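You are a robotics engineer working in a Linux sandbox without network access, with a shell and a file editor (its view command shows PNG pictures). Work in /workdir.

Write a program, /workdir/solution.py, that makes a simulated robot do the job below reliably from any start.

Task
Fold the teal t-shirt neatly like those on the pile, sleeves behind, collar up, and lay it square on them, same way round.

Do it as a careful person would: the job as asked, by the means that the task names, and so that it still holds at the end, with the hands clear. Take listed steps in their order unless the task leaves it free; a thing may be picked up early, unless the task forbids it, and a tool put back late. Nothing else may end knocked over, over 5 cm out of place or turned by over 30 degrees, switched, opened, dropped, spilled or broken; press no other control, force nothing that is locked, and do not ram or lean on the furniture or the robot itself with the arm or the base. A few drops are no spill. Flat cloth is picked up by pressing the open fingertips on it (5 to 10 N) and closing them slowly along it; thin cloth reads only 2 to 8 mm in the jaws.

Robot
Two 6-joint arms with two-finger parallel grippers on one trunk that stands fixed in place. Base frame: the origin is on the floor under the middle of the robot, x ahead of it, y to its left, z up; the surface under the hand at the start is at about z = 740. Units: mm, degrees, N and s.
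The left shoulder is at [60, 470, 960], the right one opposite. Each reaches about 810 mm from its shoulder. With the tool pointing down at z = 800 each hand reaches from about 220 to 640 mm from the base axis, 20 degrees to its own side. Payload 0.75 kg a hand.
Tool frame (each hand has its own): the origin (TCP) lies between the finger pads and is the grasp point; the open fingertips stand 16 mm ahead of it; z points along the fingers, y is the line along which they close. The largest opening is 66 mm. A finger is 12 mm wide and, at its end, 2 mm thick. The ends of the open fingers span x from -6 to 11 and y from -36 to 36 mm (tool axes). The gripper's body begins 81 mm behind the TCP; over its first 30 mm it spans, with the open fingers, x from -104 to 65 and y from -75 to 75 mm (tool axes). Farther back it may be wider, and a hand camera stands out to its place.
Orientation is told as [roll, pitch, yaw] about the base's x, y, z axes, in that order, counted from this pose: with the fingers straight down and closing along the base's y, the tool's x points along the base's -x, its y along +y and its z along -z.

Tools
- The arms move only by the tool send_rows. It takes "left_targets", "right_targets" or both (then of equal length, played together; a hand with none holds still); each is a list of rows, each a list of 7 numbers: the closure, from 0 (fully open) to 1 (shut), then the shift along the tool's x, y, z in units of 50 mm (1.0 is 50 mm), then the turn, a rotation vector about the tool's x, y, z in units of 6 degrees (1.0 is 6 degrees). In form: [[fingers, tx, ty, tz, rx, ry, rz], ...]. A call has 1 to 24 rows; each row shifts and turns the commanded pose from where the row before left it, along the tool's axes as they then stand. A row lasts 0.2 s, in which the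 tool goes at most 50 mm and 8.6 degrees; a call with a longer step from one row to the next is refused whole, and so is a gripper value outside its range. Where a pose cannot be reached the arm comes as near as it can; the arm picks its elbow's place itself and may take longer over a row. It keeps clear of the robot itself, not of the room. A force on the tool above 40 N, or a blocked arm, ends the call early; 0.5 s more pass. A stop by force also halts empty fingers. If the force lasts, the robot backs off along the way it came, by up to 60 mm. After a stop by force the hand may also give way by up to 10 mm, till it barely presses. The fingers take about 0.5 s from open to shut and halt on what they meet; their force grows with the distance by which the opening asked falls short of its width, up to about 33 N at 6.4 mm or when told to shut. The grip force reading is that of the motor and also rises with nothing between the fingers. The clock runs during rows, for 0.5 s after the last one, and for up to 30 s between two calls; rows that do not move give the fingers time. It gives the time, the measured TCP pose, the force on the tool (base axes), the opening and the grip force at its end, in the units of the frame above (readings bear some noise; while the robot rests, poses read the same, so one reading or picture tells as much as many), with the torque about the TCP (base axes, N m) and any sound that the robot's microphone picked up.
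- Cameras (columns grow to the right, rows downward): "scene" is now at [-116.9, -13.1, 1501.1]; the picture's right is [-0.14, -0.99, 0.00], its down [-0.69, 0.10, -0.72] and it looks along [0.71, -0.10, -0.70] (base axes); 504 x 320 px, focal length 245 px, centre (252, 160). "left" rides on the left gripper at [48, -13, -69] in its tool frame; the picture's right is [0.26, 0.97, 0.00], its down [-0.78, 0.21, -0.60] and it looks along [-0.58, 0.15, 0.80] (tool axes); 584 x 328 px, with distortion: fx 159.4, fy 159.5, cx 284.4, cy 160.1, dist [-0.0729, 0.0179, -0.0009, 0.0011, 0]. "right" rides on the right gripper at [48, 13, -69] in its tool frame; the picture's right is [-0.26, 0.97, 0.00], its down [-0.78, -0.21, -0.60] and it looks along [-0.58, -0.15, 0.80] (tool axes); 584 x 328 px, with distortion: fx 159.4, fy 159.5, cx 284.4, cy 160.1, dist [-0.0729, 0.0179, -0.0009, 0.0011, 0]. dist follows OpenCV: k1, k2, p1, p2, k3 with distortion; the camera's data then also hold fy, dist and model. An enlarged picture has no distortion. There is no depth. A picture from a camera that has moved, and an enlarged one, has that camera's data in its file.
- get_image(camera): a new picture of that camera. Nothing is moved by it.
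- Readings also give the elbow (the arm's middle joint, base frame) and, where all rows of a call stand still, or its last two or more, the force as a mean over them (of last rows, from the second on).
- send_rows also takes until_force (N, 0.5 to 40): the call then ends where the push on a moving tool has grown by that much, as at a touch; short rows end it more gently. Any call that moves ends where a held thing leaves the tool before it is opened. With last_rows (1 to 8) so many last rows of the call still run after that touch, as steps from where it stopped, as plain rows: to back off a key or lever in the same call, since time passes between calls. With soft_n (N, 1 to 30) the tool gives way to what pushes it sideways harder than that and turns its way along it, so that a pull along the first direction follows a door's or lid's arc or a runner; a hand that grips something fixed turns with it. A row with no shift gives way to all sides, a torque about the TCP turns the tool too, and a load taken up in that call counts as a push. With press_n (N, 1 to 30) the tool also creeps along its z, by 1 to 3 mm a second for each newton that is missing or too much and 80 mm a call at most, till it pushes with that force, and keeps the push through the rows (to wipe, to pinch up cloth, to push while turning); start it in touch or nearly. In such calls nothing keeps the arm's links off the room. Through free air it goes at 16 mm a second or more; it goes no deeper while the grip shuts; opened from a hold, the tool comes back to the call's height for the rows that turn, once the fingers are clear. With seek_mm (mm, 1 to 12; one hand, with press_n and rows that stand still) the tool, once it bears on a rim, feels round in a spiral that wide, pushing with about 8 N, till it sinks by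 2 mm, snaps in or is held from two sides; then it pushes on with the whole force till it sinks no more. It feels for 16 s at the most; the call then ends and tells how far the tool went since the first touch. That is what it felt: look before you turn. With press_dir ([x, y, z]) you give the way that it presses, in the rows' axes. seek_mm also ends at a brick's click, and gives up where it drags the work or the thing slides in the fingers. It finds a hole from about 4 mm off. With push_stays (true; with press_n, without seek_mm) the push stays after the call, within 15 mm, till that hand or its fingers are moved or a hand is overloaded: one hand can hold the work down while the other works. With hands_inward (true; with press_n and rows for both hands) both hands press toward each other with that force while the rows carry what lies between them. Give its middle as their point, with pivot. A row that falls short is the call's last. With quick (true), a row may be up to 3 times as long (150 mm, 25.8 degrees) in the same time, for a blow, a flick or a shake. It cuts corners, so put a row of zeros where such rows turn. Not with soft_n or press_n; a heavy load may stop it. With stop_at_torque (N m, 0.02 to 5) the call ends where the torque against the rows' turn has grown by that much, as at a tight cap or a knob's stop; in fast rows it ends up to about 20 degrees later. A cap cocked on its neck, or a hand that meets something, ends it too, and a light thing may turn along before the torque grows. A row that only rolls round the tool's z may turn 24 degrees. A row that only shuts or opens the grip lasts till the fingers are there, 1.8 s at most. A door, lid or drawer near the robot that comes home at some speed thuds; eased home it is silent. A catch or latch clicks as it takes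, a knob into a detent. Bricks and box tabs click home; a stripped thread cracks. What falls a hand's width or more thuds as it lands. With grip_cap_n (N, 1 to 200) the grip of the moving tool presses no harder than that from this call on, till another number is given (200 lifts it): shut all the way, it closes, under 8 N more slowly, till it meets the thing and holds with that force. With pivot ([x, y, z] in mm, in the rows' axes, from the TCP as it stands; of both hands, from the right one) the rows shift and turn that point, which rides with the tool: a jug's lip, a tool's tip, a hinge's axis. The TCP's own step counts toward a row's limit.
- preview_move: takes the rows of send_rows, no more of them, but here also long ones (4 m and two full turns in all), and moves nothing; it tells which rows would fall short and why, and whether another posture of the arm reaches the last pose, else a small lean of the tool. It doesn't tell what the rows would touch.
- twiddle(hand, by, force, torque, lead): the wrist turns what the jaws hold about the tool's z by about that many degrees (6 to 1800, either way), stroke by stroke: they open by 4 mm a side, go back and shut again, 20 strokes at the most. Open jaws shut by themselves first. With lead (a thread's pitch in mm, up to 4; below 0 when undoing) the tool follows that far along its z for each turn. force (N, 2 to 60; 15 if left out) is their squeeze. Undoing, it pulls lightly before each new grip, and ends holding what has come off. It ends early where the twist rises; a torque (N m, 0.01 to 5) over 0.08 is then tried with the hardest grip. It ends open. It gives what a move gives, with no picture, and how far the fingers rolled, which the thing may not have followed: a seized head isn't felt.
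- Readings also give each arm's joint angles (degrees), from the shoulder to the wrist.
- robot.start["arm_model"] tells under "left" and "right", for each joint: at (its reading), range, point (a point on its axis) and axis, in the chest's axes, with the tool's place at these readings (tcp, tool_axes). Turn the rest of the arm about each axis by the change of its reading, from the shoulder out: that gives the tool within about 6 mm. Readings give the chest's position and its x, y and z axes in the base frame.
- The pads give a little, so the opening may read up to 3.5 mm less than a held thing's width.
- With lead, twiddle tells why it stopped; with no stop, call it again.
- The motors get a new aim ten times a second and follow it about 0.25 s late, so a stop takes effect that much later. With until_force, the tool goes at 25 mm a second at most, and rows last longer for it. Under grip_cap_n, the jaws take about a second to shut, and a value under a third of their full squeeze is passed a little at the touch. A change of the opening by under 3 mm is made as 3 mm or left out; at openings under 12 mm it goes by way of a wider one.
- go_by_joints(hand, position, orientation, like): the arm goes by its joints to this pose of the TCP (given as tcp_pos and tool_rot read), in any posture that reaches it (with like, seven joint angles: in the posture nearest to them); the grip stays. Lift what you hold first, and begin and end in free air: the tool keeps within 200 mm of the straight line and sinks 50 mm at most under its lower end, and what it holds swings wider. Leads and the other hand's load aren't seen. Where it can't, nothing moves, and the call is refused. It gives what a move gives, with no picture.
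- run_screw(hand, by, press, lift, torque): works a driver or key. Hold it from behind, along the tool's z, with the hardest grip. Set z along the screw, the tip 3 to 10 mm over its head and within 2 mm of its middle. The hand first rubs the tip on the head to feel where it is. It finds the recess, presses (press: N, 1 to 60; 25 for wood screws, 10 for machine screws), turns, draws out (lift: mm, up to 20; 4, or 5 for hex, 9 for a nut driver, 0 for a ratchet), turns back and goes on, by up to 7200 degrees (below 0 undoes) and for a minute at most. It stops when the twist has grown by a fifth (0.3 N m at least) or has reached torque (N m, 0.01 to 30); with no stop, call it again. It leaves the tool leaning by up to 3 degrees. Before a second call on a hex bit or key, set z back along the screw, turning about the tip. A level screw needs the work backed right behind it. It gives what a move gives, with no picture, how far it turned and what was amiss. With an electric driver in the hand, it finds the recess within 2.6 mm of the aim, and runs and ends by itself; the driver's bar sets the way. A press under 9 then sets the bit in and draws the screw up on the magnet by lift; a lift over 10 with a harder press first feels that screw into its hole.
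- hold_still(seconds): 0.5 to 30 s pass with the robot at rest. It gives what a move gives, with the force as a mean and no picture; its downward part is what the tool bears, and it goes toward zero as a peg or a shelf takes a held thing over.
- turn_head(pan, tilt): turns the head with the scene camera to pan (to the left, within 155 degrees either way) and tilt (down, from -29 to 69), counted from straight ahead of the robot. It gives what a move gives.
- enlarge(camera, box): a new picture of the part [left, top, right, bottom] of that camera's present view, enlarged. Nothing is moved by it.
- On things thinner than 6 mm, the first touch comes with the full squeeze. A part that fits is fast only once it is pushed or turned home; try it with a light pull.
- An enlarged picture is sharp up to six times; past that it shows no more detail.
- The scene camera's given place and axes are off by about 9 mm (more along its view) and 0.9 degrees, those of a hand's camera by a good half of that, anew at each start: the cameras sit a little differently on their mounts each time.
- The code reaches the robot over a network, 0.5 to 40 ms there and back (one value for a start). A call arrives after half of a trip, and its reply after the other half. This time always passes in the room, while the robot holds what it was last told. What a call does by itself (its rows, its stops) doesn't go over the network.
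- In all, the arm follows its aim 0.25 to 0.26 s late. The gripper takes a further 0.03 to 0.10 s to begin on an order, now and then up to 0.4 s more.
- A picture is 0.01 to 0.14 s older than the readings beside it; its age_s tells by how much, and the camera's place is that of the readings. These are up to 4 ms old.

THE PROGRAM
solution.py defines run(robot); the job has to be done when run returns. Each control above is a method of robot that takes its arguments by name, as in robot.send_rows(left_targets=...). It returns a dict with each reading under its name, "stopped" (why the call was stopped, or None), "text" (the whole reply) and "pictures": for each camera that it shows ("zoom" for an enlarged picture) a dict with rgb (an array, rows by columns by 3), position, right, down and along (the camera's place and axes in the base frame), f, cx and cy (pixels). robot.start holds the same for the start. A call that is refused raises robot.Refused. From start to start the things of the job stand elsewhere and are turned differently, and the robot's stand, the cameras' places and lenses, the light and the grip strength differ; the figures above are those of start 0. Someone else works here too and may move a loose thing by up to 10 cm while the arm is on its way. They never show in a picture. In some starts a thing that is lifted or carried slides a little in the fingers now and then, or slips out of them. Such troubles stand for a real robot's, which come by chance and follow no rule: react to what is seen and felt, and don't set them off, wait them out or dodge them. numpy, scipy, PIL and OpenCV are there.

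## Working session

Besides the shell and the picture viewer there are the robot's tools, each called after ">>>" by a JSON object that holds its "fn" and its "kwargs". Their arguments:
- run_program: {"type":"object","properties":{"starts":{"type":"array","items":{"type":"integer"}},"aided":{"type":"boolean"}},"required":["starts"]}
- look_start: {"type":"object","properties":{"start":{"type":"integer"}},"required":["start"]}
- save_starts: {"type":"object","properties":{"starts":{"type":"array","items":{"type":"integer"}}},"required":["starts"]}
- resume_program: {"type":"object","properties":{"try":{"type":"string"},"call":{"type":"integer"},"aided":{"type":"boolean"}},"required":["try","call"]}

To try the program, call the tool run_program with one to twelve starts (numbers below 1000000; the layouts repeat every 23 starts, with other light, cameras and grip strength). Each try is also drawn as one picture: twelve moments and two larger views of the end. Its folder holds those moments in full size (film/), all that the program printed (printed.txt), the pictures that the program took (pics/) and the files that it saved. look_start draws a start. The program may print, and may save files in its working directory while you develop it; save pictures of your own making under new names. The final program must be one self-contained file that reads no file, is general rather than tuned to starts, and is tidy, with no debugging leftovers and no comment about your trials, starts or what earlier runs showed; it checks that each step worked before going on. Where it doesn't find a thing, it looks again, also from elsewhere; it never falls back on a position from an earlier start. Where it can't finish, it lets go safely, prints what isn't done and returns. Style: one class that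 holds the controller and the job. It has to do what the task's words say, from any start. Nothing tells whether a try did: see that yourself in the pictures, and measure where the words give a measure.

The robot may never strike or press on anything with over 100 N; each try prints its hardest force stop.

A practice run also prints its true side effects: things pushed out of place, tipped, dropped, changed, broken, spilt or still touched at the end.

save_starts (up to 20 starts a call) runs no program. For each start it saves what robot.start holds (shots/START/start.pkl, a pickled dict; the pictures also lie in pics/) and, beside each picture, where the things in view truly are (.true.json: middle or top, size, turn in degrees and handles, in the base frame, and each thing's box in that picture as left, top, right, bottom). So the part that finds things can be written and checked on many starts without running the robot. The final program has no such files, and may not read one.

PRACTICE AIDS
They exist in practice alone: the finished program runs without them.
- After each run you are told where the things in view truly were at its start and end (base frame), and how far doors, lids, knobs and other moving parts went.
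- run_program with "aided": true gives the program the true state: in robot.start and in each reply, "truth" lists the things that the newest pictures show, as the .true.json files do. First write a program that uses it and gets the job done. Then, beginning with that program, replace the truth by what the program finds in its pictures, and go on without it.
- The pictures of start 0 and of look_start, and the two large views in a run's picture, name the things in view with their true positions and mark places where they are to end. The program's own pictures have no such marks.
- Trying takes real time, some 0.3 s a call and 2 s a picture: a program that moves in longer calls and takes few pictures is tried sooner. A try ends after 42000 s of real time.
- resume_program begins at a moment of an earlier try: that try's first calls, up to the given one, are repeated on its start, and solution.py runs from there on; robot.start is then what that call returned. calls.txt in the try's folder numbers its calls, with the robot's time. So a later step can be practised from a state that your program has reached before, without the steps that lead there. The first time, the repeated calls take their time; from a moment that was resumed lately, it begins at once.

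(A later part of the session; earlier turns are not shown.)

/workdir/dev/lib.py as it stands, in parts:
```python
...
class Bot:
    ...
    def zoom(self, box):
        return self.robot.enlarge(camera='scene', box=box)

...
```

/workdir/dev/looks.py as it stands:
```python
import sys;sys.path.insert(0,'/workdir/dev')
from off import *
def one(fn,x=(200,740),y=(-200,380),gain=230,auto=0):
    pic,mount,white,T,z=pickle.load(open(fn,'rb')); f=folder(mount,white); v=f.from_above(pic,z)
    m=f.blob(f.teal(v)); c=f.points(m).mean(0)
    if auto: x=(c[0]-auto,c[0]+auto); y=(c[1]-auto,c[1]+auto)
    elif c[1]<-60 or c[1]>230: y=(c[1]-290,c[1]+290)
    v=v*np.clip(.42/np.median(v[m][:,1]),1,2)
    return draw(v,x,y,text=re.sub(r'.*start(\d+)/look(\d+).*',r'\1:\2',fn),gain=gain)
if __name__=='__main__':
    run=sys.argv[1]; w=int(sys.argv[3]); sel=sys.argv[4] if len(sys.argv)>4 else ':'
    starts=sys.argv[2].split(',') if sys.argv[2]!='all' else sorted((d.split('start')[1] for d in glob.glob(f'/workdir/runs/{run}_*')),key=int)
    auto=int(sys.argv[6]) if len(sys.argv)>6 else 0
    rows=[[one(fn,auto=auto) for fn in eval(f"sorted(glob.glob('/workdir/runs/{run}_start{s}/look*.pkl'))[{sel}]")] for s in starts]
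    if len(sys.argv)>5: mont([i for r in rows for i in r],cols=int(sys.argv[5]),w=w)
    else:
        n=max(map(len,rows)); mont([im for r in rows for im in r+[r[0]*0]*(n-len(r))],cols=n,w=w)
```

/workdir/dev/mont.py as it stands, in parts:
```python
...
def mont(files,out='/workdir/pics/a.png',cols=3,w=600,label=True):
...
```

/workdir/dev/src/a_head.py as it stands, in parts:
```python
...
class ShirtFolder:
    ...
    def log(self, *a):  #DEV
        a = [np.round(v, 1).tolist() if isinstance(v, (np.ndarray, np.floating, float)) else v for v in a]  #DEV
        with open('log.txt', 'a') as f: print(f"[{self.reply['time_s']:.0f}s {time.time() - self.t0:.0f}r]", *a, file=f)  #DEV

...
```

View /workdir/pics/a.png

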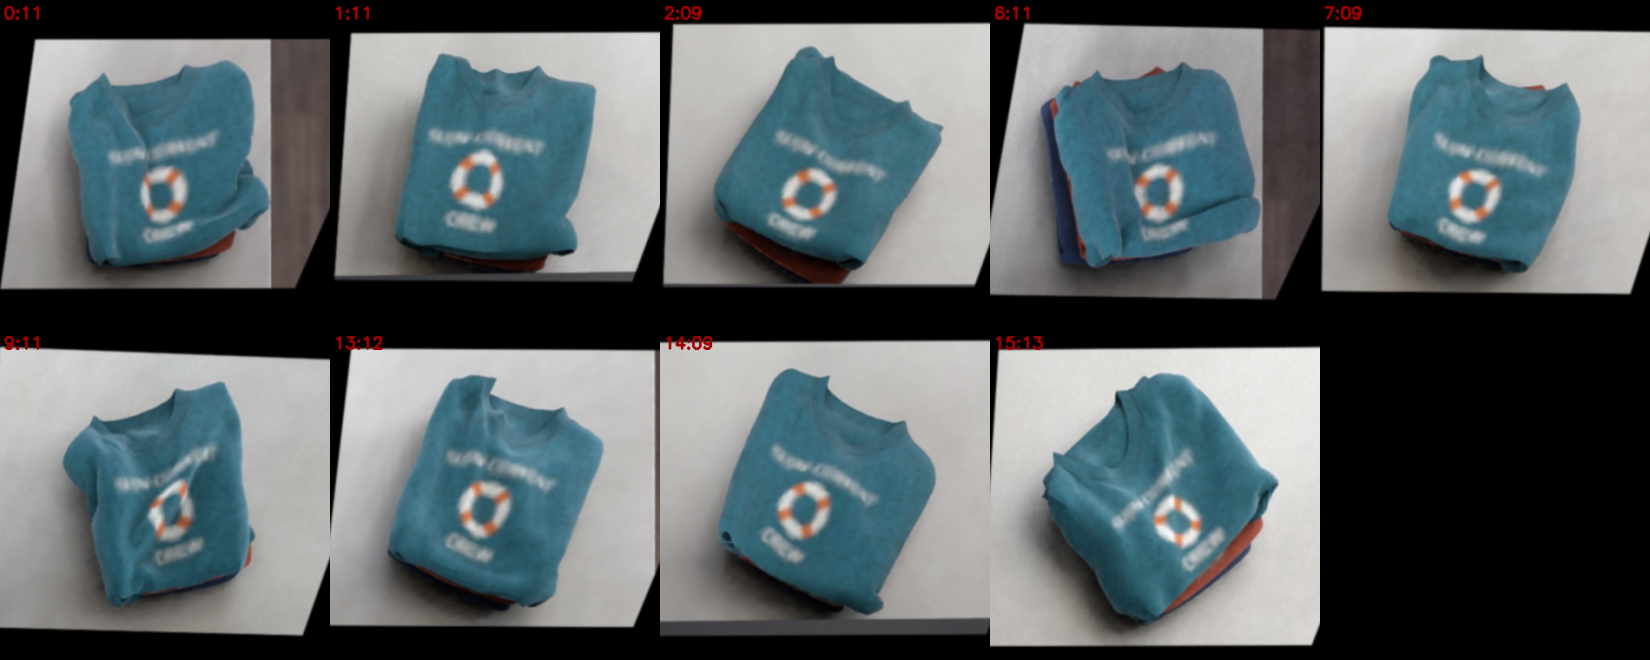

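```bash
cd /workdir && for s in 0 1 2 6 7 9 13 14 15; do echo "== $s"; grep -E "variant|hanging" runs/026_start$s/log.txt | cut -c1-330; grep -B7 hanging runs/026_start$s/log.txt | grep -E "pinch|pressed|eased" | cut -c1-200; grep -B12 hanging runs/026_start$s/log.txt | grep -E "fit" | cut -c1-200; done; python3 dev/looks.py 026 3,10,16 230 ':' 7 300
```

```text
== 0
[0s 0r] variant (62, 8, {})
[136s 1103r] hanging {'centre': [415.0, 98.0, 996.0], 'corners': [[441.0, 187.0, 1087.0], [355.0, 188.0, 885.0], [397.0, -31.0, 966.0], [433.0, -17.0, 1057.0]], 'top_z': 1133.0, 'own_corners': [[433.0, -17.0, 1057.0], [443.0, 41.0, 845.0], [383.0, 92.0, 785.0], [454.0, 93.0, 985.0]], 'lies_open': 0.12, 'neck': [411.0, -20.0, 102
[124s 965r] pinch [519.6, 196.5, -90.6, 9.0] [518.0, 43.5, 74.4, 39.0]
[131s 991r] pressed | l [521, 197, 743] err [-1, 3, 2] F [-5, 3, 10] w 62.2 g 0 | r [522, 46, 745] err [2, -1, 2] F [-4, -5, 10] w 61.7 g 1
[132s 1013r] pinched | l [522, 194, 743] err [0, 1, 3] F [-2, 2, 11] w 5.0 g 20 | r [519, 52, 745] err [-1, 5, 4] F [-1, -1, 8] w 5.0 g 13
[134s 1039r] eased | l [522, 194, 743] err [0, 1, -1] F [-1, 1, 9] w 5.0 g 20 | r [519, 52, 745] err [-1, 5, 0] F [0, 0, 9] w 4.2 g 33
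[124s 965r] fit [426.9, 131.4, -90.6, -81.8] mean 1.7000000476837158 [0, 0, -4, -7, 0, 0, 0, -1, 5, 0, 0] [0, -3, -2, -1, 0, -1, 1, 0, 1, 1, 1] [-4, -9]
== 1
[0s 0r] variant (62, 5, {'grip_cap_n': 30})
[146s 1276r] hanging {'centre': [416.0, 108.0, 1004.0], 'corners': [[445.0, 199.0, 1074.0], [369.0, 205.0, 907.0], [408.0, -27.0, 972.0], [420.0, -32.0, 1080.0]], 'top_z': 1134.0, 'own_corners': [[430.0, 17.0, 1014.0], [447.0, 53.0, 867.0], [401.0, 107.0, 800.0], [445.0, 94.0, 969.0]], 'lies_open': 0.1, 'neck': [418.0, -17.0, 10
[134s 1129r] pinch [514.6, 199.9, -89.8, 6.0] [515.2, 41.9, 75.2, 39.0]
[141s 1174r] pressed | l [514, 200, 743] err [-5, 3, 2] F [-3, 2, 9] w 62.0 g 0 | r [520, 50, 754] err [0, 13, 2] F [0, 0, 12] w 62.0 g 0
[142s 1209r] pinched | l [515, 199, 743] err [-4, 2, 3] F [0, 2, 5] w 7.4 g 10 | r [519, 50, 754] err [0, 13, 3] F [0, 1, 10] w 6.8 g 10
[143s 1233r] eased | l [514, 200, 743] err [-5, 3, -1] F [0, 1, 5] w 7.1 g 10 | r [519, 49, 754] err [-1, 12, -1] F [4, 5, 8] w 6.8 g 10
[134s 1129r] fit [422.9, 128.5, -89.8, -86.7] mean 1.600000023841858 [0, 0, 0, -6, 0, 0, 0, -1, 2, 1, 0] [2, 1, 1, -1, -1, -2, -2, -2, 0, 2, 2] [-5, -11]
== 2
[0s 0r] variant (62, 5, {'grip_cap_n': 30})
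[125s 1192r] hanging {'centre': [417.0, 97.0, 1001.0], 'corners': [[439.0, 185.0, 1087.0], [360.0, 180.0, 891.0], [407.0, -31.0, 1074.0], [436.0, -19.0, 1044.0]], 'top_z': 1133.0, 'own_corners': [[436.0, -19.0, 1044.0], [444.0, 11.0, 855.0], [398.0, 102.0, 789.0], [466.0, 102.0, 996.0]], 'lies_open': 0.12, 'neck': [409.0, -14.0,
[113s 1061r] pinch [521.4, 202.7, -90.5, 3.0] [519.9, 46.7, 74.5, 42.0]
[120s 1088r] pressed | l [522, 203, 745] err [0, 2, 2] F [-2, 2, 10] w 62.4 g 0 | r [528, 53, 749] err [4, 4, 2] F [2, 0, 10] w 62.1 g 0
[121s 1111r] pinched | l [522, 202, 745] err [0, 1, 3] F [0, 1, 6] w 7.3 g 9 | r [523, 58, 749] err [0, 9, 3] F [2, 2, 11] w 6.0 g 8
[122s 1136r] eased | l [522, 203, 745] err [0, 2, -1] F [1, -1, 6] w 7.3 g 9 | r [523, 58, 749] err [0, 9, -1] F [3, 4, 7] w 4.2 g 33
[112s 1058r] fit [427.7, 134.5, -90.5, -85.4] mean 1.7000000476837158 [0, 0, 0, -1, -1, -1, -1, -1, 0, 0, 0] [3, 2, 0, 0, -2, -1, 0, 0, -1, 1, 0] [-10, -14]
[113s 1061r] fit [428.7, 134.5, -90.5, -85.4] mean 1.600000023841858 [0, 0, 0, -1, -1, -2, -1, 0, 0, 0, 0] [3, 2, 0, 0, -2, -1, 0, 0, -1, 0, 0] [-9, -15]
== 6
[0s 0r] variant (62, 5, {'grip_cap_n': 30})
[136s 1118r] hanging {'centre': [419.0, 97.0, 1008.0], 'corners': [[449.0, 174.0, 1088.0], [358.0, 175.0, 899.0], [396.0, -33.0, 1068.0], [463.0, 28.0, 869.0]], 'top_z': 1133.0, 'own_corners': [[428.0, -14.0, 1054.0], [452.0, 25.0, 868.0], [398.0, 119.0, 797.0], [466.0, 73.0, 998.0]], 'lies_open': 0.11, 'neck': [401.0, -16.0, 10
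[124s 993r] pinch [525.1, 198.5, -92.1, 6.0] [519.4, 42.6, 72.9, 39.0]
[131s 1024r] pressed | l [526, 197, 744] err [-4, 1, 2] F [-3, 2, 9] w 62.0 g 0 | r [525, 46, 745] err [5, -2, 2] F [1, 1, 9] w 62.0 g 0
[133s 1053r] pinched | l [526, 196, 744] err [-3, 0, 3] F [-2, 1, 6] w 7.0 g 13 | r [519, 52, 746] err [-1, 4, 3] F [1, 1, 10] w 6.2 g 6
[134s 1076r] eased | l [526, 196, 744] err [-3, 0, -1] F [0, 0, 6] w 7.0 g 13 | r [519, 52, 746] err [-1, 3, -1] F [4, 5, 8] w 6.2 g 6
[124s 993r] fit [430.7, 133.0, -92.1, -84.3] mean 1.600000023841858 [0, 0, 0, -3, 0, 0, 0, -1, 0, 0, 0] [2, 2, 1, -1, -1, -1, -1, -1, -1, -1, 2] [-9, -12]
== 7
[0s 0r] variant (46, 8, {'grip_cap_n': 30})
[120s 1086r] hanging {'centre': [414.0, 99.0, 996.0], 'corners': [[449.0, 178.0, 1071.0], [347.0, 184.0, 889.0], [398.0, -28.0, 1063.0], [439.0, -18.0, 1059.0]], 'top_z': 1124.0, 'own_corners': [[440.0, -18.0, 1037.0], [430.0, 27.0, 845.0], [378.0, 111.0, 789.0], [457.0, 71.0, 978.0]], 'lies_open': 0.11, 'neck': [405.0, -13.0, 1
[108s 953r] pinch [513.9, 193.7, -89.7, 9.0] [514.6, 40.7, 75.3, 39.0]
[115s 982r] pressed | l [515, 194, 744] err [-2, 3, 2] F [-4, 1, 10] w 45.9 g 0 | r [520, 45, 744] err [1, 0, 2] F [-5, -5, 11] w 46.5 g 0
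[116s 1003r] pinched | l [517, 193, 744] err [0, 2, 3] F [-3, 2, 9] w 8.1 g 4 | r [518, 50, 745] err [-1, 4, 4] F [-2, 0, 8] w 6.2 g 11
[118s 1040r] eased | l [515, 193, 744] err [-2, 3, -1] F [-2, 0, 5] w 4.7 g 25 | r [518, 50, 745] err [-1, 4, 0] F [0, 1, 8] w 6.2 g 10
[107s 950r] fit [421.9, 126.9, -89.6, -81.0] mean 1.100000023841858 [0, 0, 0, -1, 0, 0, 0, -1, 0, 0, 0] [1, 1, 0, 0, 1, -1, -2, -2, -2, 0, 2] [-5, -7]
[108s 953r] fit [422.2, 127.3, -89.7, -80.7] mean 1.100000023841858 [0, 0, 0, -1, 0, 0, 0, -1, 0, 0, 0] [1, 1, 0, 0, 1, -1, -2, -2, -2, 0, 2] [-5, -7]
== 9
[0s 0r] variant (62, 5, {'grip_cap_n': 30})
[134s 1028r] hanging {'centre': [420.0, 87.0, 1003.0], 'corners': [[459.0, 180.0, 1081.0], [361.0, 176.0, 882.0], [405.0, -47.0, 978.0], [416.0, -49.0, 1087.0]], 'top_z': 1130.0, 'own_corners': [[438.0, -13.0, 1076.0], [450.0, 29.0, 855.0], [397.0, 63.0, 792.0], [465.0, 64.0, 993.0]], 'lies_open': 0.12, 'neck': [417.0, -35.0, 10
[122s 908r] pinch [513.0, 193.2, -88.9, 9.0] [516.2, 32.2, 76.1, 36.0]
[129s 942r] pressed | l [515, 193, 745] err [-2, 4, 2] F [-3, 2, 8] w 61.6 g 0 | r [518, 31, 735] err [-1, -14, 2] F [-3, -4, 5] w 61.9 g 0
[131s 965r] pinched | l [516, 193, 745] err [0, 4, 3] F [-2, 0, 5] w 6.2 g 11 | r [515, 38, 736] err [-4, -7, 4] F [-3, -2, 7] w 4.7 g 11
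[132s 987r] eased | l [515, 194, 745] err [-2, 5, -1] F [-2, 2, 3] w 6.2 g 11 | r [515, 37, 736] err [-5, -7, 0] F [-1, -1, 4] w 3.8 g 27
[122s 908r] fit [422.5, 117.4, -88.9, -91.0] mean 1.600000023841858 [0, 0, -1, -4, 0, 0, 0, -2, 2, 2, 0] [0, 0, -1, 0, -1, -2, -2, 0, 2, 3, 2] [-5, -8]
== 13
[0s 0r] variant (46, 8, {'grip_cap_n': 30})
[150s 1137r] hanging {'centre': [416.0, 101.0, 994.0], 'corners': [[449.0, 181.0, 1084.0], [353.0, 196.0, 882.0], [393.0, -31.0, 1065.0], [440.0, 10.0, 1063.0]], 'top_z': 1129.0, 'own_corners': [[438.0, 11.0, 1034.0], [434.0, 46.0, 843.0], [399.0, 97.0, 781.0], [469.0, 84.0, 987.0]], 'lies_open': 0.12, 'neck': [401.0, -23.0, 101
[138s 1022r] pinch [520.9, 198.6, -91.2, 9.0] [517.4, 37.7, 73.8, 36.0]
[145s 1057r] pressed | l [520, 199, 745] err [-3, 2, 2] F [-4, 3, 10] w 45.8 g 0 | r [522, 41, 746] err [2, 1, 2] F [-5, -5, 10] w 46.2 g 0
[146s 1077r] pinched | l [522, 197, 745] err [-1, 1, 3] F [-3, 3, 9] w 6.4 g 14 | r [521, 46, 747] err [1, 5, 4] F [-2, 0, 9] w 8.5 g 4
[148s 1096r] eased | l [522, 198, 745] err [-1, 1, -1] F [0, 1, 6] w 6.4 g 14 | r [520, 46, 747] err [0, 5, -1] F [2, 4, 8] w 8.5 g 4
[138s 1022r] fit [427.3, 126.6, -91.2, -89.7] mean 2.0999999046325684 [0, 0, -1, -6, -1, 0, -2, -1, 3, 1, 0] [3, 0, -1, -2, -1, -2, -1, -1, 0, 1, 4] [-9, -11]
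== 14
[0s 0r] variant (62, 8, {})
[123s 1073r] hanging {'centre': [410.0, 99.0, 1008.0], 'corners': [[440.0, 181.0, 1073.0], [339.0, 182.0, 901.0], [400.0, -30.0, 966.0], [454.0, 15.0, 1066.0]], 'top_z': 1136.0, 'own_corners': [[442.0, 11.0, 1023.0], [451.0, 32.0, 877.0], [371.0, 102.0, 798.0], [456.0, 70.0, 985.0]], 'lies_open': 0.13, 'neck': [408.0, -23.0, 102
[110s 938r] pinch [515.0, 197.4, -86.3, 9.0] [525.4, 36.7, 71.2, 39.0]
[118s 974r] pressed | l [516, 199, 742] err [1, -1, 2] F [-4, 1, 6] w 62.4 g 0 | r [538, 42, 754] err [5, 5, 2] F [-5, -5, 5] w 61.6 g 0
[119s 999r] pinched | l [518, 196, 741] err [4, -4, 3] F [-2, 2, 6] w 6.7 g 10 | r [536, 48, 755] err [3, 11, 4] F [-4, -3, 7] w 5.6 g 15
[120s 1021r] eased | l [517, 196, 741] err [3, -3, -1] F [-1, 1, 6] w 6.7 g 11 | r [537, 49, 755] err [4, 11, 0] F [-2, 0, 4] w 5.0 g 28
[109s 934r] fit [429.4, 118.3, -86.6, -87.8] mean 1.600000023841858 [0, 0, 0, 0, 0, 0, -5, -1, 0, 0, 0] [2, 2, 2, 0, -2, -2, -2, -2, -1, 0, 4] [-9, -6]
[110s 938r] fit [428.0, 117.6, -86.3, -88.5] mean 1.600000023841858 [0, 0, 0, 0, 0, 0, -4, -1, 1, 0, 0] [1, 1, 2, 0, -2, -2, -2, -2, -1, 1, 4] [-10, -4]
== 15
[0s 0r] variant (62, 5, {'grip_cap_n': 30})
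[133s 1088r] hanging {'centre': [415.0, 94.0, 1007.0], 'corners': [[441.0, 175.0, 1099.0], [373.0, 186.0, 889.0], [391.0, -27.0, 976.0], [451.0, 4.0, 879.0]], 'top_z': 1136.0, 'own_corners': [[430.0, -5.0, 1038.0], [440.0, 2.0, 874.0], [383.0, 92.0, 795.0], [472.0, 97.0, 999.0]], 'lies_open': 0.14, 'neck': [404.0, -18.0, 1030.0]
[120s 956r] pinch [523.8, 204.0, -88.8, 6.0] [526.9, 48.0, 68.7, 42.0]
[127s 986r] pressed | l [524, 205, 743] err [-2, 4, 2] F [-5, 2, 7] w 61.8 g 0 | r [535, 55, 752] err [4, 8, 2] F [2, 2, 11] w 62.1 g 0
[128s 1009r] pinched | l [525, 203, 743] err [-1, 2, 3] F [-2, 2, 8] w 11.9 g 3 | r [531, 58, 752] err [0, 11, 3] F [1, 1, 10] w 7.0 g 8
[130s 1042r] eased | l [524, 204, 743] err [-2, 3, -1] F [1, 0, 5] w 4.9 g 33 | r [531, 58, 752] err [0, 10, 0] F [2, 3, 8] w 6.7 g 8
[120s 956r] fit [433.2, 133.2, -88.8, -84.6] mean 1.2000000476837158 [0, 0, 0, 0, 0, 0, 0, -3, 0, 0, 0] [2, 2, 1, 0, -1, -1, -1, -1, 0, -1, 1] [-6, -9]
```

View /workdir/pics/a.png

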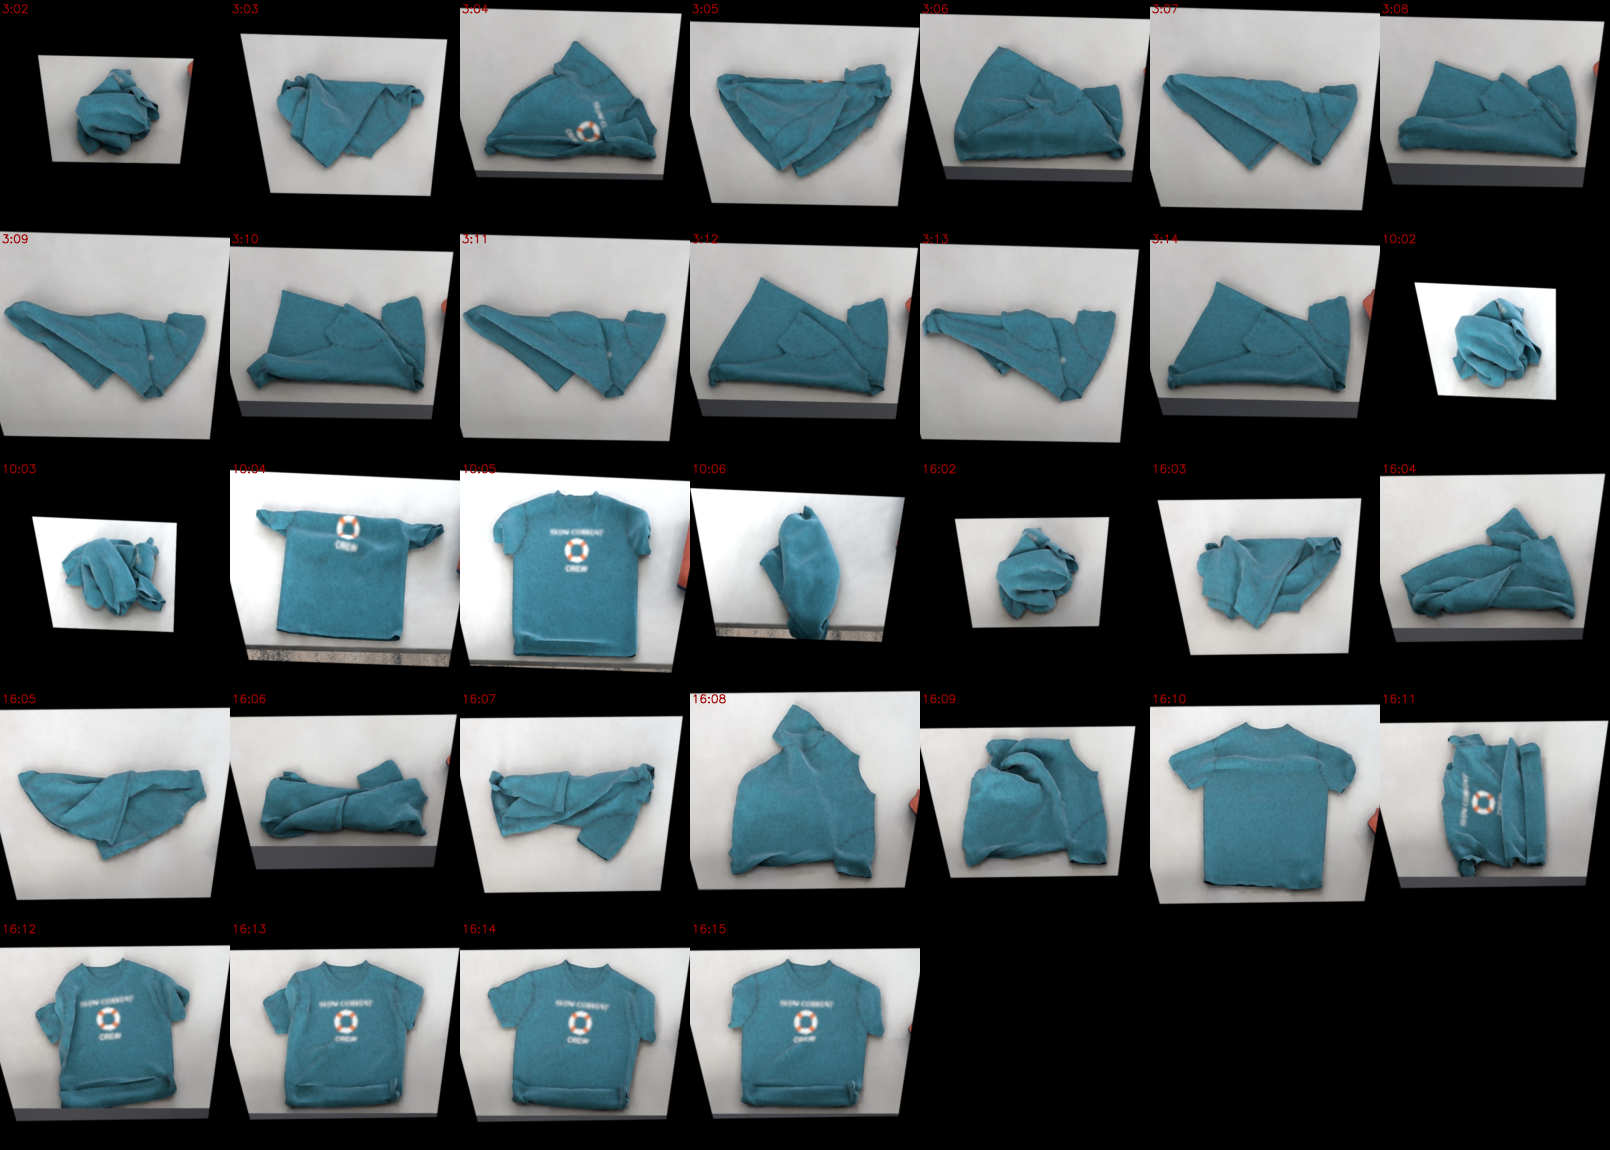

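```bash
cd /workdir && for r in 025_start3 026_start3 025_start16 026_start16; do echo "== $r"; grep -v -E "table|mount|pile|variant|clear|fit" runs/$r/log.txt | head -13 | cut -c1-260; done; echo; tail -16 runs/026_start10/log.txt | cut -c1-240
```

```text
== 025_start3
[19s 31r] look 2 area 32088 print 207 {'centre': [345.0, 20.0, 768.0], 'corners': [[339.0, 120.0, 778.0], [246.0, 89.0, 753.0], [340.0, -92.0, 751.0], [466.0, -17.0, 747.0]], 'top_z': 813.0, 'own_corners': [[280.0, 32.0, 742.0], [317.0, -52.0, 742.0], [350.0, 
[19s 31r] pinch [275.0, 91.0] [360.0, -71.0] [[-60.4, 21.0], [53.1, 21.0]]
[24s 66r] near | l [275, 91, 749] err [1, 2, 5] F [-6, 13, 28] w 45.9 g 0 | r [362, -71, 743] err [3, -2, -1] F [1, -1, 6] w 45.9 g 0
[25s 97r] pressed | l [275, 92, 750] err [3, 1, 2] F [3, -4, 2] w 45.6 g 0 | r [362, -70, 743] err [4, -1, 2] F [0, -2, 9] w 45.9 g 0
[30s 312r] pinched | l [275, 92, 749] err [2, 1, 3] F [2, 0, 7] w 3.4 g 9 | r [359, -66, 744] err [1, 3, 4] F [1, 1, 7] w 3.1 g 33
[34s 435r] carried | l [381, 155, 1175] err [1, 0, -5] F [-3, 3, -5] w 3.1 g 8 | r [382, -30, 1162] err [2, 5, -18] F [1, 4, 2] w 3.1 g 33
[41s 643r] STOP stopped in row 11 (left hand): the force on the tool changed by as much as was asked; the commanded pose now l []
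[41s 643r] carried | l [380, 291, 1166] err [0, 0, 0] F [-4, 1, -3] w 3.1 g 8 | r [376, -170, 1179] err [0, 0, 0] F [0, 2, -1] w 3.1 g 33
[41s 643r] taut 230.5
[42s 694r] STOP stopped in row 2 (left hand): the force on the tool changed by as much as was asked; the commanded pose now li []
[42s 694r] carried | l [380, 293, 1166] err [0, 0, 0] F [-3, 0, -3] w 3.1 g 8 | r [372, -170, 1167] err [0, 0, 0] F [-3, -1, -4] w 3.1 g 33
[42s 694r] taut 231.9
[44s 741r] carried | l [204, 348, 1062] err [4, 0, -12] F [1, -2, 2] w 3.1 g 9 | r [197, -106, 1057] err [-3, 3, -16] F [2, 5, 1] w 3.1 g 33
== 026_start3
[19s 23r] look 2 area 32022 print 200 {'centre': [345.0, 20.0, 768.0], 'corners': [[339.0, 120.0, 778.0], [246.0, 89.0, 753.0], [340.0, -92.0, 751.0], [466.0, -17.0, 747.0]], 'top_z': 813.0, 'own_corners': [[280.0, 32.0, 742.0], [317.0, -52.0, 742.0], [350.0, 
[19s 24r] pinch [277.0, 91.0, 19.8, 0.0] [360.0, -70.0, 19.8, 0.0]
[24s 52r] near | l [279, 89, 750] err [3, 0, 6] F [-2, 5, 15] w 45.4 g 0 | r [361, -70, 746] err [2, -1, 2] F [-1, -2, 9] w 45.6 g 0
[25s 78r] pressed | l [279, 90, 751] err [3, 1, 2] F [1, 1, 11] w 45.9 g 0 | r [361, -70, 745] err [2, -1, 2] F [-1, -1, 9] w 45.6 g 0
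[26s 117r] pinched | l [277, 90, 750] err [1, 0, 3] F [0, -2, 3] w 3.9 g 33 | r [360, -70, 743] err [1, -1, 0] F [1, 1, 6] w 2.2 g 33
[28s 151r] eased | l [276, 91, 750] err [0, 2, -2] F [1, -1, 3] w 3.9 g 32 | r [359, -70, 742] err [0, -1, -4] F [2, 2, 4] w 2.2 g 33
[31s 223r] carried | l [383, 148, 1167] err [3, -5, -15] F [-1, -1, -2] w 3.6 g 33 | r [387, -30, 1166] err [7, 4, -18] F [4, 4, 3] w 2.2 g 34
[34s 309r] STOP stopped in row 6 (left hand): the force on the tool changed by as much as was asked; the commanded pose now li []
[34s 309r] carried | l [377, 203, 1173] err [0, 0, 0] F [-2, -1, -2] w 3.6 g 32 | r [375, -85, 1171] err [0, 0, 0] F [-1, 1, 0] w 2.2 g 33
[34s 309r] taut 144.1
[35s 322r] STOP stopped in row 1 (right hand): the force on the tool changed by as much as was asked; the commanded pose now l []
[35s 322r] carried | l [377, 200, 1171] err [0, 0, 0] F [-3, 1, -5] w 3.6 g 33 | r [375, -84, 1164] err [0, 0, 0] F [-4, -2, -3] w 2.2 g 33
[35s 322r] taut 142.4
== 025_start16
[19s 33r] look 2 area 32250 print 22 {'centre': [408.0, 39.0, 768.0], 'corners': [[385.0, 136.0, 778.0], [299.0, 89.0, 753.0], [424.0, -72.0, 751.0], [534.0, 25.0, 747.0]], 'top_z': 813.0, 'own_corners': [[343.0, 39.0, 742.0], [395.0, -37.0, 742.0], [431.0, -5
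[19s 33r] pinch [328.0, 88.0] [443.0, -57.0] [[-54.9, 18.0], [47.2, 18.0]]
[24s 76r] near | l [329, 87, 747] err [1, 1, 3] F [-3, 3, 12] w 46.2 g 0 | r [444, -57, 747] err [0, -2, 3] F [-3, -4, 12] w 46.2 g 0
[25s 118r] pressed | l [329, 87, 747] err [2, 0, 2] F [0, 0, 11] w 46.2 g 0 | r [444, -57, 747] err [1, -1, 2] F [-1, -2, 10] w 46.2 g 0
[27s 172r] pinched | l [331, 88, 747] err [4, 1, 3] F [1, 1, 8] w 3.8 g 11 | r [443, -56, 745] err [-1, -1, 1] F [0, 1, 8] w 2.2 g 30
[30s 323r] carried | l [382, 152, 1165] err [2, -4, -15] F [2, 0, 0] w 3.6 g 10 | r [384, -33, 1159] err [4, 3, -21] F [-1, -1, -1] w 2.1 g 30
[37s 495r] STOP stopped in row 10 (right hand): the force on the tool changed by as much as was asked; the commanded pose now  []
[37s 495r] carried | l [381, 288, 1171] err [0, 0, 0] F [-2, 0, -2] w 3.6 g 10 | r [379, -165, 1172] err [0, 0, 0] F [0, -1, -2] w 2.0 g 30
[37s 495r] taut 226.6
[38s 528r] STOP stopped in row 2 (right hand): the force on the tool changed by as much as was asked; the commanded pose now l []
[38s 528r] carried | l [381, 290, 1168] err [0, 0, 0] F [-2, 0, -3] w 3.6 g 11 | r [378, -166, 1167] err [0, 0, 0] F [-3, -3, -4] w 2.0 g 30
[38s 528r] taut 228.0
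[40s 582r] carried | l [204, 286, 1061] err [4, -2, -12] F [2, -2, 2] w 3.6 g 10 | r [201, -160, 1056] err [1, 3, -16] F [2, 4, 1] w 2.0 g 30
== 026_start16
[19s 24r] look 2 area 32211 print 10 {'centre': [408.0, 39.0, 768.0], 'corners': [[385.0, 136.0, 778.0], [299.0, 89.0, 753.0], [424.0, -72.0, 751.0], [534.0, 25.0, 747.0]], 'top_z': 813.0, 'own_corners': [[343.0, 39.0, 742.0], [395.0, -37.0, 742.0], [431.0, -5
[19s 25r] pinch [329.0, 87.0, 23.8, 0.0] [444.0, -56.0, 23.8, 0.0]
[24s 44r] near | l [330, 86, 748] err [0, 0, 4] F [-2, 4, 12] w 45.6 g 0 | r [445, -57, 745] err [0, -4, 1] F [-4, -5, 10] w 46.1 g 0
[26s 69r] pressed | l [330, 86, 748] err [0, 0, 2] F [-1, 2, 11] w 45.9 g 0 | r [445, -57, 745] err [0, -4, 2] F [-4, -4, 9] w 46.1 g 0
[27s 98r] pinched | l [330, 86, 748] err [-1, 0, 3] F [-1, 1, 2] w 2.2 g 13 | r [443, -54, 744] err [-1, -1, 2] F [-2, -3, 7] w 2.9 g 30
[28s 125r] eased | l [329, 87, 748] err [-1, 1, -1] F [1, -2, 2] w 2.2 g 12 | r [443, -55, 745] err [-2, -2, -2] F [-2, -2, 5] w 2.9 g 30
[31s 204r] carried | l [383, 148, 1166] err [3, -6, -15] F [1, -1, -1] w 2.2 g 12 | r [385, -31, 1161] err [5, 3, -21] F [1, 0, -2] w 2.8 g 30
[35s 311r] STOP stopped in row 7 (left hand): the force on the tool changed by as much as was asked; the commanded pose now li []
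[35s 311r] carried | l [379, 219, 1171] err [0, 0, 0] F [-2, 1, -4] w 2.2 g 13 | r [378, -99, 1172] err [0, 0, 0] F [-2, 0, -1] w 2.8 g 30
[35s 311r] taut 158.6
[36s 325r] STOP stopped in row 1 (right hand): the force on the tool changed by as much as was asked; the commanded pose now l []
[36s 325r] carried | l [379, 217, 1166] err [0, 0, 0] F [-4, 1, -4] w 2.2 g 13 | r [378, -99, 1167] err [0, 0, 0] F [-3, -3, -4] w 2.8 g 30
[36s 325r] taut 157.7

[76s 633r] eased | l [326, 241, 746] err [-2, -2, -1] F [1, -2, 1] w 3.1 g 33 | r [302, -44, 738] err [-2, -3, -1] F [0, 1, 4] w 2.2 g 33
[79s 674r] carried | l [382, 204, 1178] err [2, -3, -3] F [-4, 2, -4] w 3.1 g 33 | r [381, -80, 1166] err [1, 6, -15] F [1, 3, 0] w 2.1 g 33
[81s 687r] STOP stopped in row 2 (left hand): the force on the tool changed by as much as was asked; the commanded pose now li []
[81s 687r] carried | l [377, 206, 1170] err [0, 0, 0] F [-3, 0, -2] w 3.1 g 33 | r [375, -87, 1176] err [0, 0, 0] F [1, 3, 2] w 2.1 g 33
[81s 687r] taut 146.6
[84s 714r] carried | l [696, 205, 1168] err [-4, 2, -13] F [-5, 1, -2] w 2.9 g 33 | r [693, -83, 1162] err [-7, 1, -14] F [-3, -1, 0] w 2.1 g 33
[88s 771r] carried | l [309, 204, 752] err [7, 0, -11] F [1, -3, -1] w 2.9 g 33 | r [299, -86, 752] err [-3, -3, -12] F [1, 6, -2] w 2.1 g 32
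[96s 807r] look 5 area 141852 print 5561 {'centre': [508.0, 56.0, 745.0], 'corners': [[640.0, 243.0, 750.0], [284.0, 213.0, 748.0], [286.0, -101.0, 756.0], [653.0, -125.0, 752.0]], 'top_z': 772.0, 'own_corners': [[284.0, 213.0, 748.0], [289
[96s 807r] fit [581.7, 56.3, -0.4, -297.5] mean 3.299999952316284 [-1, -1, 3, -1, 3, -1, 2, -2, 0, -3, -2] [-1, -1, 0, -1, 1, 1, 0, 0, -1, 1, 2] [-4, -4, -7, -8, -8, -7, -7, -6, -6, -6, -7, -6, -7, -7]
[96s 807r] pinch [506.8, 201.8, -90.4, 0.0] [504.6, -88.1, 89.6, 3.0]
[101s 816r] near | l [506, 203, 744] err [-1, 2, 0] F [-2, 1, 7] w 46.1 g 0 | r [506, -87, 740] err [-4, -2, -4] F [-6, -4, 7] w 45.8 g 0
[102s 835r] pressed | l [506, 203, 744] err [-1, 2, 2] F [-2, 2, 8] w 46.1 g 0 | r [506, -86, 740] err [-4, -2, 2] F [-6, -4, 8] w 45.8 g 0
[103s 854r] pinched | l [507, 202, 744] err [-1, 1, 3] F [-2, 1, 7] w 4.3 g 5 | r [509, -87, 738] err [-2, -3, 1] F [-2, -2, 5] w 2.0 g 1
[104s 873r] eased | l [506, 202, 744] err [-1, 2, -1] F [0, 0, 5] w 4.3 g 5 | r [508, -88, 738] err [-2, -3, -3] F [0, 0, 4] w 2.0 g 1
[107s 898r] carried | l [469, 186, 1012] err [1, 2, -19] F [0, 0, -3] w 4.1 g 4 | r [373, -87, 1015] err [2, -3, -17] F [0, 1, 0] w 0.0 g 26
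[131s 1108r] look 6 area 43030 print 10 {'centre': [392.0, 26.0, 756.0], 'corners': [[439.0, 137.0, 744.0], [244.0, 50.0, 725.0], [255.0, -32.0, 723.0], [565.0, 32.0, 759.0]], 'top_z': 784.0, 'own_corners': [[418.0, 144.0, 749.0], [247.0, -
```

```bash
cd /workdir && cat dev/mont.py; ls runs/026_start0/pics | tail -12; grep -n enlarge runs/026_start0/calls.txt | tail -6 | cut -c1-150; python3 - <<'P'
import glob,re,subprocess
fs=[]
for s in (0,6,9,15,1,2,7,13,14):
    L=[l for l in open(f'/workdir/runs/026_start{s}/calls.txt') if 'enlarge' in l]
    Z=sorted(glob.glob(f'/workdir/runs/026_start{s}/pics/*zoom.png'))
    import json
    for z in Z:
        from PIL import Image
        if Image.open(z).size[0]==Image.open(z).size[1]: fs.append(z)
    print(s,len(L),len(Z),fs[-1:])
P
```

```text
import sys,cv2,numpy as np,glob
def mont(files,out='/workdir/pics/a.png',cols=3,w=600,label=True):
    ims=[]
    for f in files:
        im=cv2.imread(f) if isinstance(f,str) else f
        h=int(im.shape[0]*w/im.shape[1]);im=cv2.resize(im,(w,h),interpolation=cv2.INTER_CUBIC if w>im.shape[1] else cv2.INTER_AREA)
        if label and isinstance(f,str):
            t=f.replace('/workdir/','').replace('runs/','').replace('pics/','').replace('.png','')
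            cv2.putText(im,t,(4,14),0,.45,(0,0,0),3);cv2.putText(im,t,(4,14),0,.45,(0,255,255),1)
        ims.append(im)
    H=max(i.shape[0] for i in ims)
    ims=[np.pad(i,((0,H-i.shape[0]),(0,0),(0,0))) for i in ims]
    while len(ims)%cols: ims.append(np.zeros_like(ims[0]))
    cv2.imwrite(out,np.vstack([np.hstack(ims[i:i+cols]) for i in range(0,len(ims),cols)]))
if __name__=='__main__':
    mont(sys.argv[3:],cols=int(sys.argv[1]),w=int(sys.argv[2]))
123_scene.json
123_scene.png
124_zoom.json
124_zoom.png
125_scene.json
125_scene.png
126_zoom.json
126_zoom.png
135_scene.json
135_scene.png
136_zoom.json
136_zoom.png
83:83 124.3 s enlarge
85:85 124.6 s enlarge
92:92 136.2 s enlarge
104:104 154.4 s enlarge
106:106 154.5 s enlarge
115:115 167.7 s enlarge
0 18 18 []
6 18 18 []
9 18 18 []
15 20 20 []
1 18 18 []
2 16 16 []
7 16 16 []
13 19 19 []
14 16 16 []
```

```bash
cd /workdir && cat > dev/hang.py <<'P'
import sys,glob,re;sys.path.insert(0,'/workdir/dev')
from mont import mont
run=sys.argv[1]; fs=[]
for s in sys.argv[2].split(','):
    d=f'/workdir/runs/{run}_start{s}'
    T=[float(re.match(r'\[(\d+)s',l)[1]) for l in open(d+'/log.txt') if sys.argv[3] in l]
    L=[float(l.split()[1]) for l in open(d+'/calls.txt') if 'enlarge' in l]
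    Z=sorted(glob.glob(d+'/pics/*zoom.png'))
    for t in T: fs.append(Z[min(range(len(L)),key=lambda i:abs(L[i]-t))])
mont(fs,cols=int(sys.argv[4]),w=int(sys.argv[5]))
P
python3 dev/hang.py 026 0,6,9,15,1,2,7,13,14 hanging 3 540
```

```text
(no output)
```

View /workdir/pics/a.png

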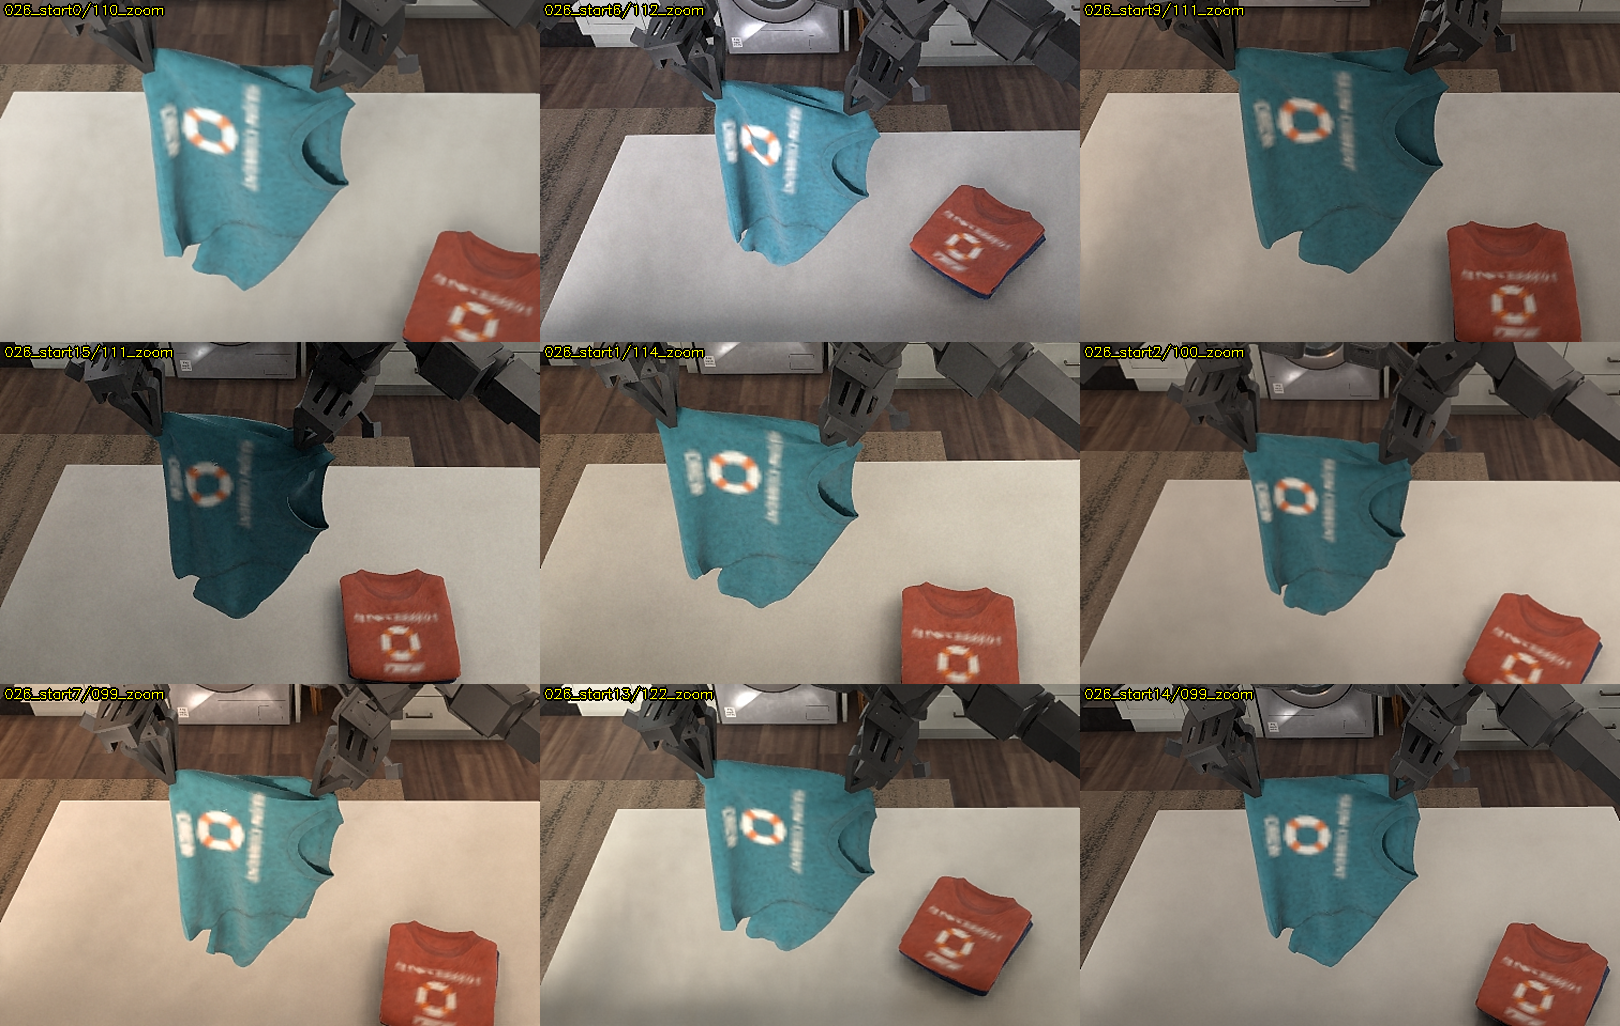

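```bash
cd /workdir && python3 - <<'P'
import re,ast,numpy as np
for s in (0,6,9,15,7,1,2,13,14):
    L=open(f'runs/026_start{s}/log.txt').read().split('\n')
    i=[k for k,l in enumerate(L) if 'hanging' in l][0]
    def pos(l): return [np.array(ast.literal_eval(m)) for m in re.findall(r'[lr] (\[[-\d, ]+\]) err',l)]
    def F(l): return re.findall(r'F (\[[-\d, ]+\])',l)
    out=[]
    for tag in ('near','pressed','eased'):
        l=[l for l in L[:i] if tag in l][-1]; a,b=pos(l); out.append(round(np.linalg.norm((a-b)[:2])))
    a,b=pos(L[i-1]); T=ast.literal_eval(L[i].split('hanging ')[1])
    lk=ast.literal_eval('{'+[l for l in L[:i] if ' look ' in l][-1].split('{')[1])
    print(s,out,'hang',round(np.linalg.norm(a-b)),a,b,F(L[i-1]),'neck',T['neck'],'hemL',T['own_corners'][0],'| before: hem y',lk['own_corners'][0][1],lk['own_corners'][1][1],'neck',lk['neck'][:2], [round(np.linalg.norm(pos(l)[0]-pos(l)[1])) for l in L[i+1:i+7] if 'carried' in l])
P
grep -n "" runs/026_start0/calls.txt | sed -n 84,104p
```

```text
0 [153, 151, 142] hang 159 [ 421  171 1107] [ 422   13 1086] ['[-3, 3, -3]', '[0, 1, -1]'] neck [411.0, -20.0, 1020.0] hemL [433.0, -17.0, 1057.0] | before: hem y 6.0 42.0 neck [424.0, 1.0] [159, 159, 158, 162, 164]
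6 [153, 151, 144] hang 157 [ 424  167 1113] [ 417   11 1093] ['[-4, 1, -4]', '[3, 7, 2]'] neck [401.0, -16.0, 1017.0] hemL [428.0, -14.0, 1054.0] | before: hem y 3.0 30.0 neck [417.0, 4.0] [152, 153, 155, 157, 161]
9 [164, 162, 157] hang 168 [ 419  172 1111] [ 424    5 1095] ['[-3, 2, -2]', '[0, 1, -2]'] neck [417.0, -35.0, 1032.0] hemL [438.0, -13.0, 1076.0] | before: hem y 10.0 37.0 neck [427.0, -15.0] [164, 158, 158, 160, 165]
15 [151, 150, 146] hang 157 [ 415  172 1109] [ 422   16 1091] ['[-4, 0, -3]', '[4, 7, 3]'] neck [404.0, -18.0, 1030.0] hemL [430.0, -5.0, 1038.0] | before: hem y 17.0 10.0 neck [426.0, 8.0] [154, 159, 157, 157, 158]
7 [150, 149, 143] hang 160 [ 416  172 1108] [ 425   14 1087] ['[-4, 3, -3]', '[2, 2, -1]'] neck [405.0, -13.0, 1009.0] hemL [440.0, -18.0, 1037.0] | before: hem y 1.0 4.0 neck [417.0, -3.0] [161, 164, 158, 159, 164]
1 [150, 150, 151] hang 167 [ 418  182 1111] [ 422   16 1090] ['[-4, 2, -4]', '[5, 7, 2]'] neck [418.0, -17.0, 1027.0] hemL [430.0, 17.0, 1014.0] | before: hem y 23.0 52.0 neck [423.0, 0.0] [164, 170, 170, 166, 168]
2 [151, 150, 145] hang 162 [ 419  174 1111] [ 424   13 1090] ['[-4, 2, -3]', '[4, 5, 1]'] neck [409.0, -14.0, 1021.0] hemL [436.0, -19.0, 1044.0] | before: hem y 7.0 18.0 neck [421.0, 14.0] [160, 156, 156, 163, 166]
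13 [159, 158, 152] hang 169 [ 421  176 1108] [ 422    8 1087] ['[-4, 2, -3]', '[2, 5, 0]'] neck [401.0, -23.0, 1011.0] hemL [438.0, 11.0, 1034.0] | before: hem y 23.0 42.0 neck [418.0, -6.0] [163, 166, 163, 169, 170]
14 [163, 159, 148] hang 163 [ 404  176 1110] [ 429   15 1098] ['[-2, 0, -3]', '[-1, 2, -1]'] neck [408.0, -23.0, 1022.0] hemL [442.0, 11.0, 1023.0] | before: hem y 36.0 2.0 neck [427.0, -13.0] [163, 163, 164, 164, 165]
84:84 124.5 s get_image
85:85 124.6 s enlarge
86:86 128.9 s send_rows
87:87 129.8 s send_rows
88:88 130.9 s send_rows
89:89 132.3 s send_rows
90:90 133.5 s send_rows
91:91 136.2 s send_rows
92:92 136.2 s enlarge
93:93 139.4 s send_rows
94:94 141.5 s send_rows
95:95 142.8 s send_rows
96:96 144.9 s send_rows
97:97 146.4 s send_rows
98:98 147.9 s send_rows
99:99 148.8 s send_rows
100:100 152.9 s send_rows
101:101 153.7 s go_by_joints
102:102 154.4 s go_by_joints
103:103 154.4 s get_image
104:104 154.4 s enlarge
```

```bash
cd /workdir && python3 - <<'P'
import sys;sys.path.insert(0,'dev')
from looks import *
ims=[]
for s in (0,6,9,15,7,1,2,13,14):
    L=open(f'/workdir/runs/026_start{s}/log.txt').read().split('\n')
    i=[k for k,l in enumerate(L) if 'hanging' in l][0]
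    n=int([l for l in L[:i] if ' look ' in l][-1].split('look ')[1].split()[0])
    ims.append(one(f'/workdir/runs/026_start{s}/look{n:02d}.pkl',x=(170,680),y=(-60,260)))
mont(ims,cols=5,w=320)
P
```

```text
(no output)
```

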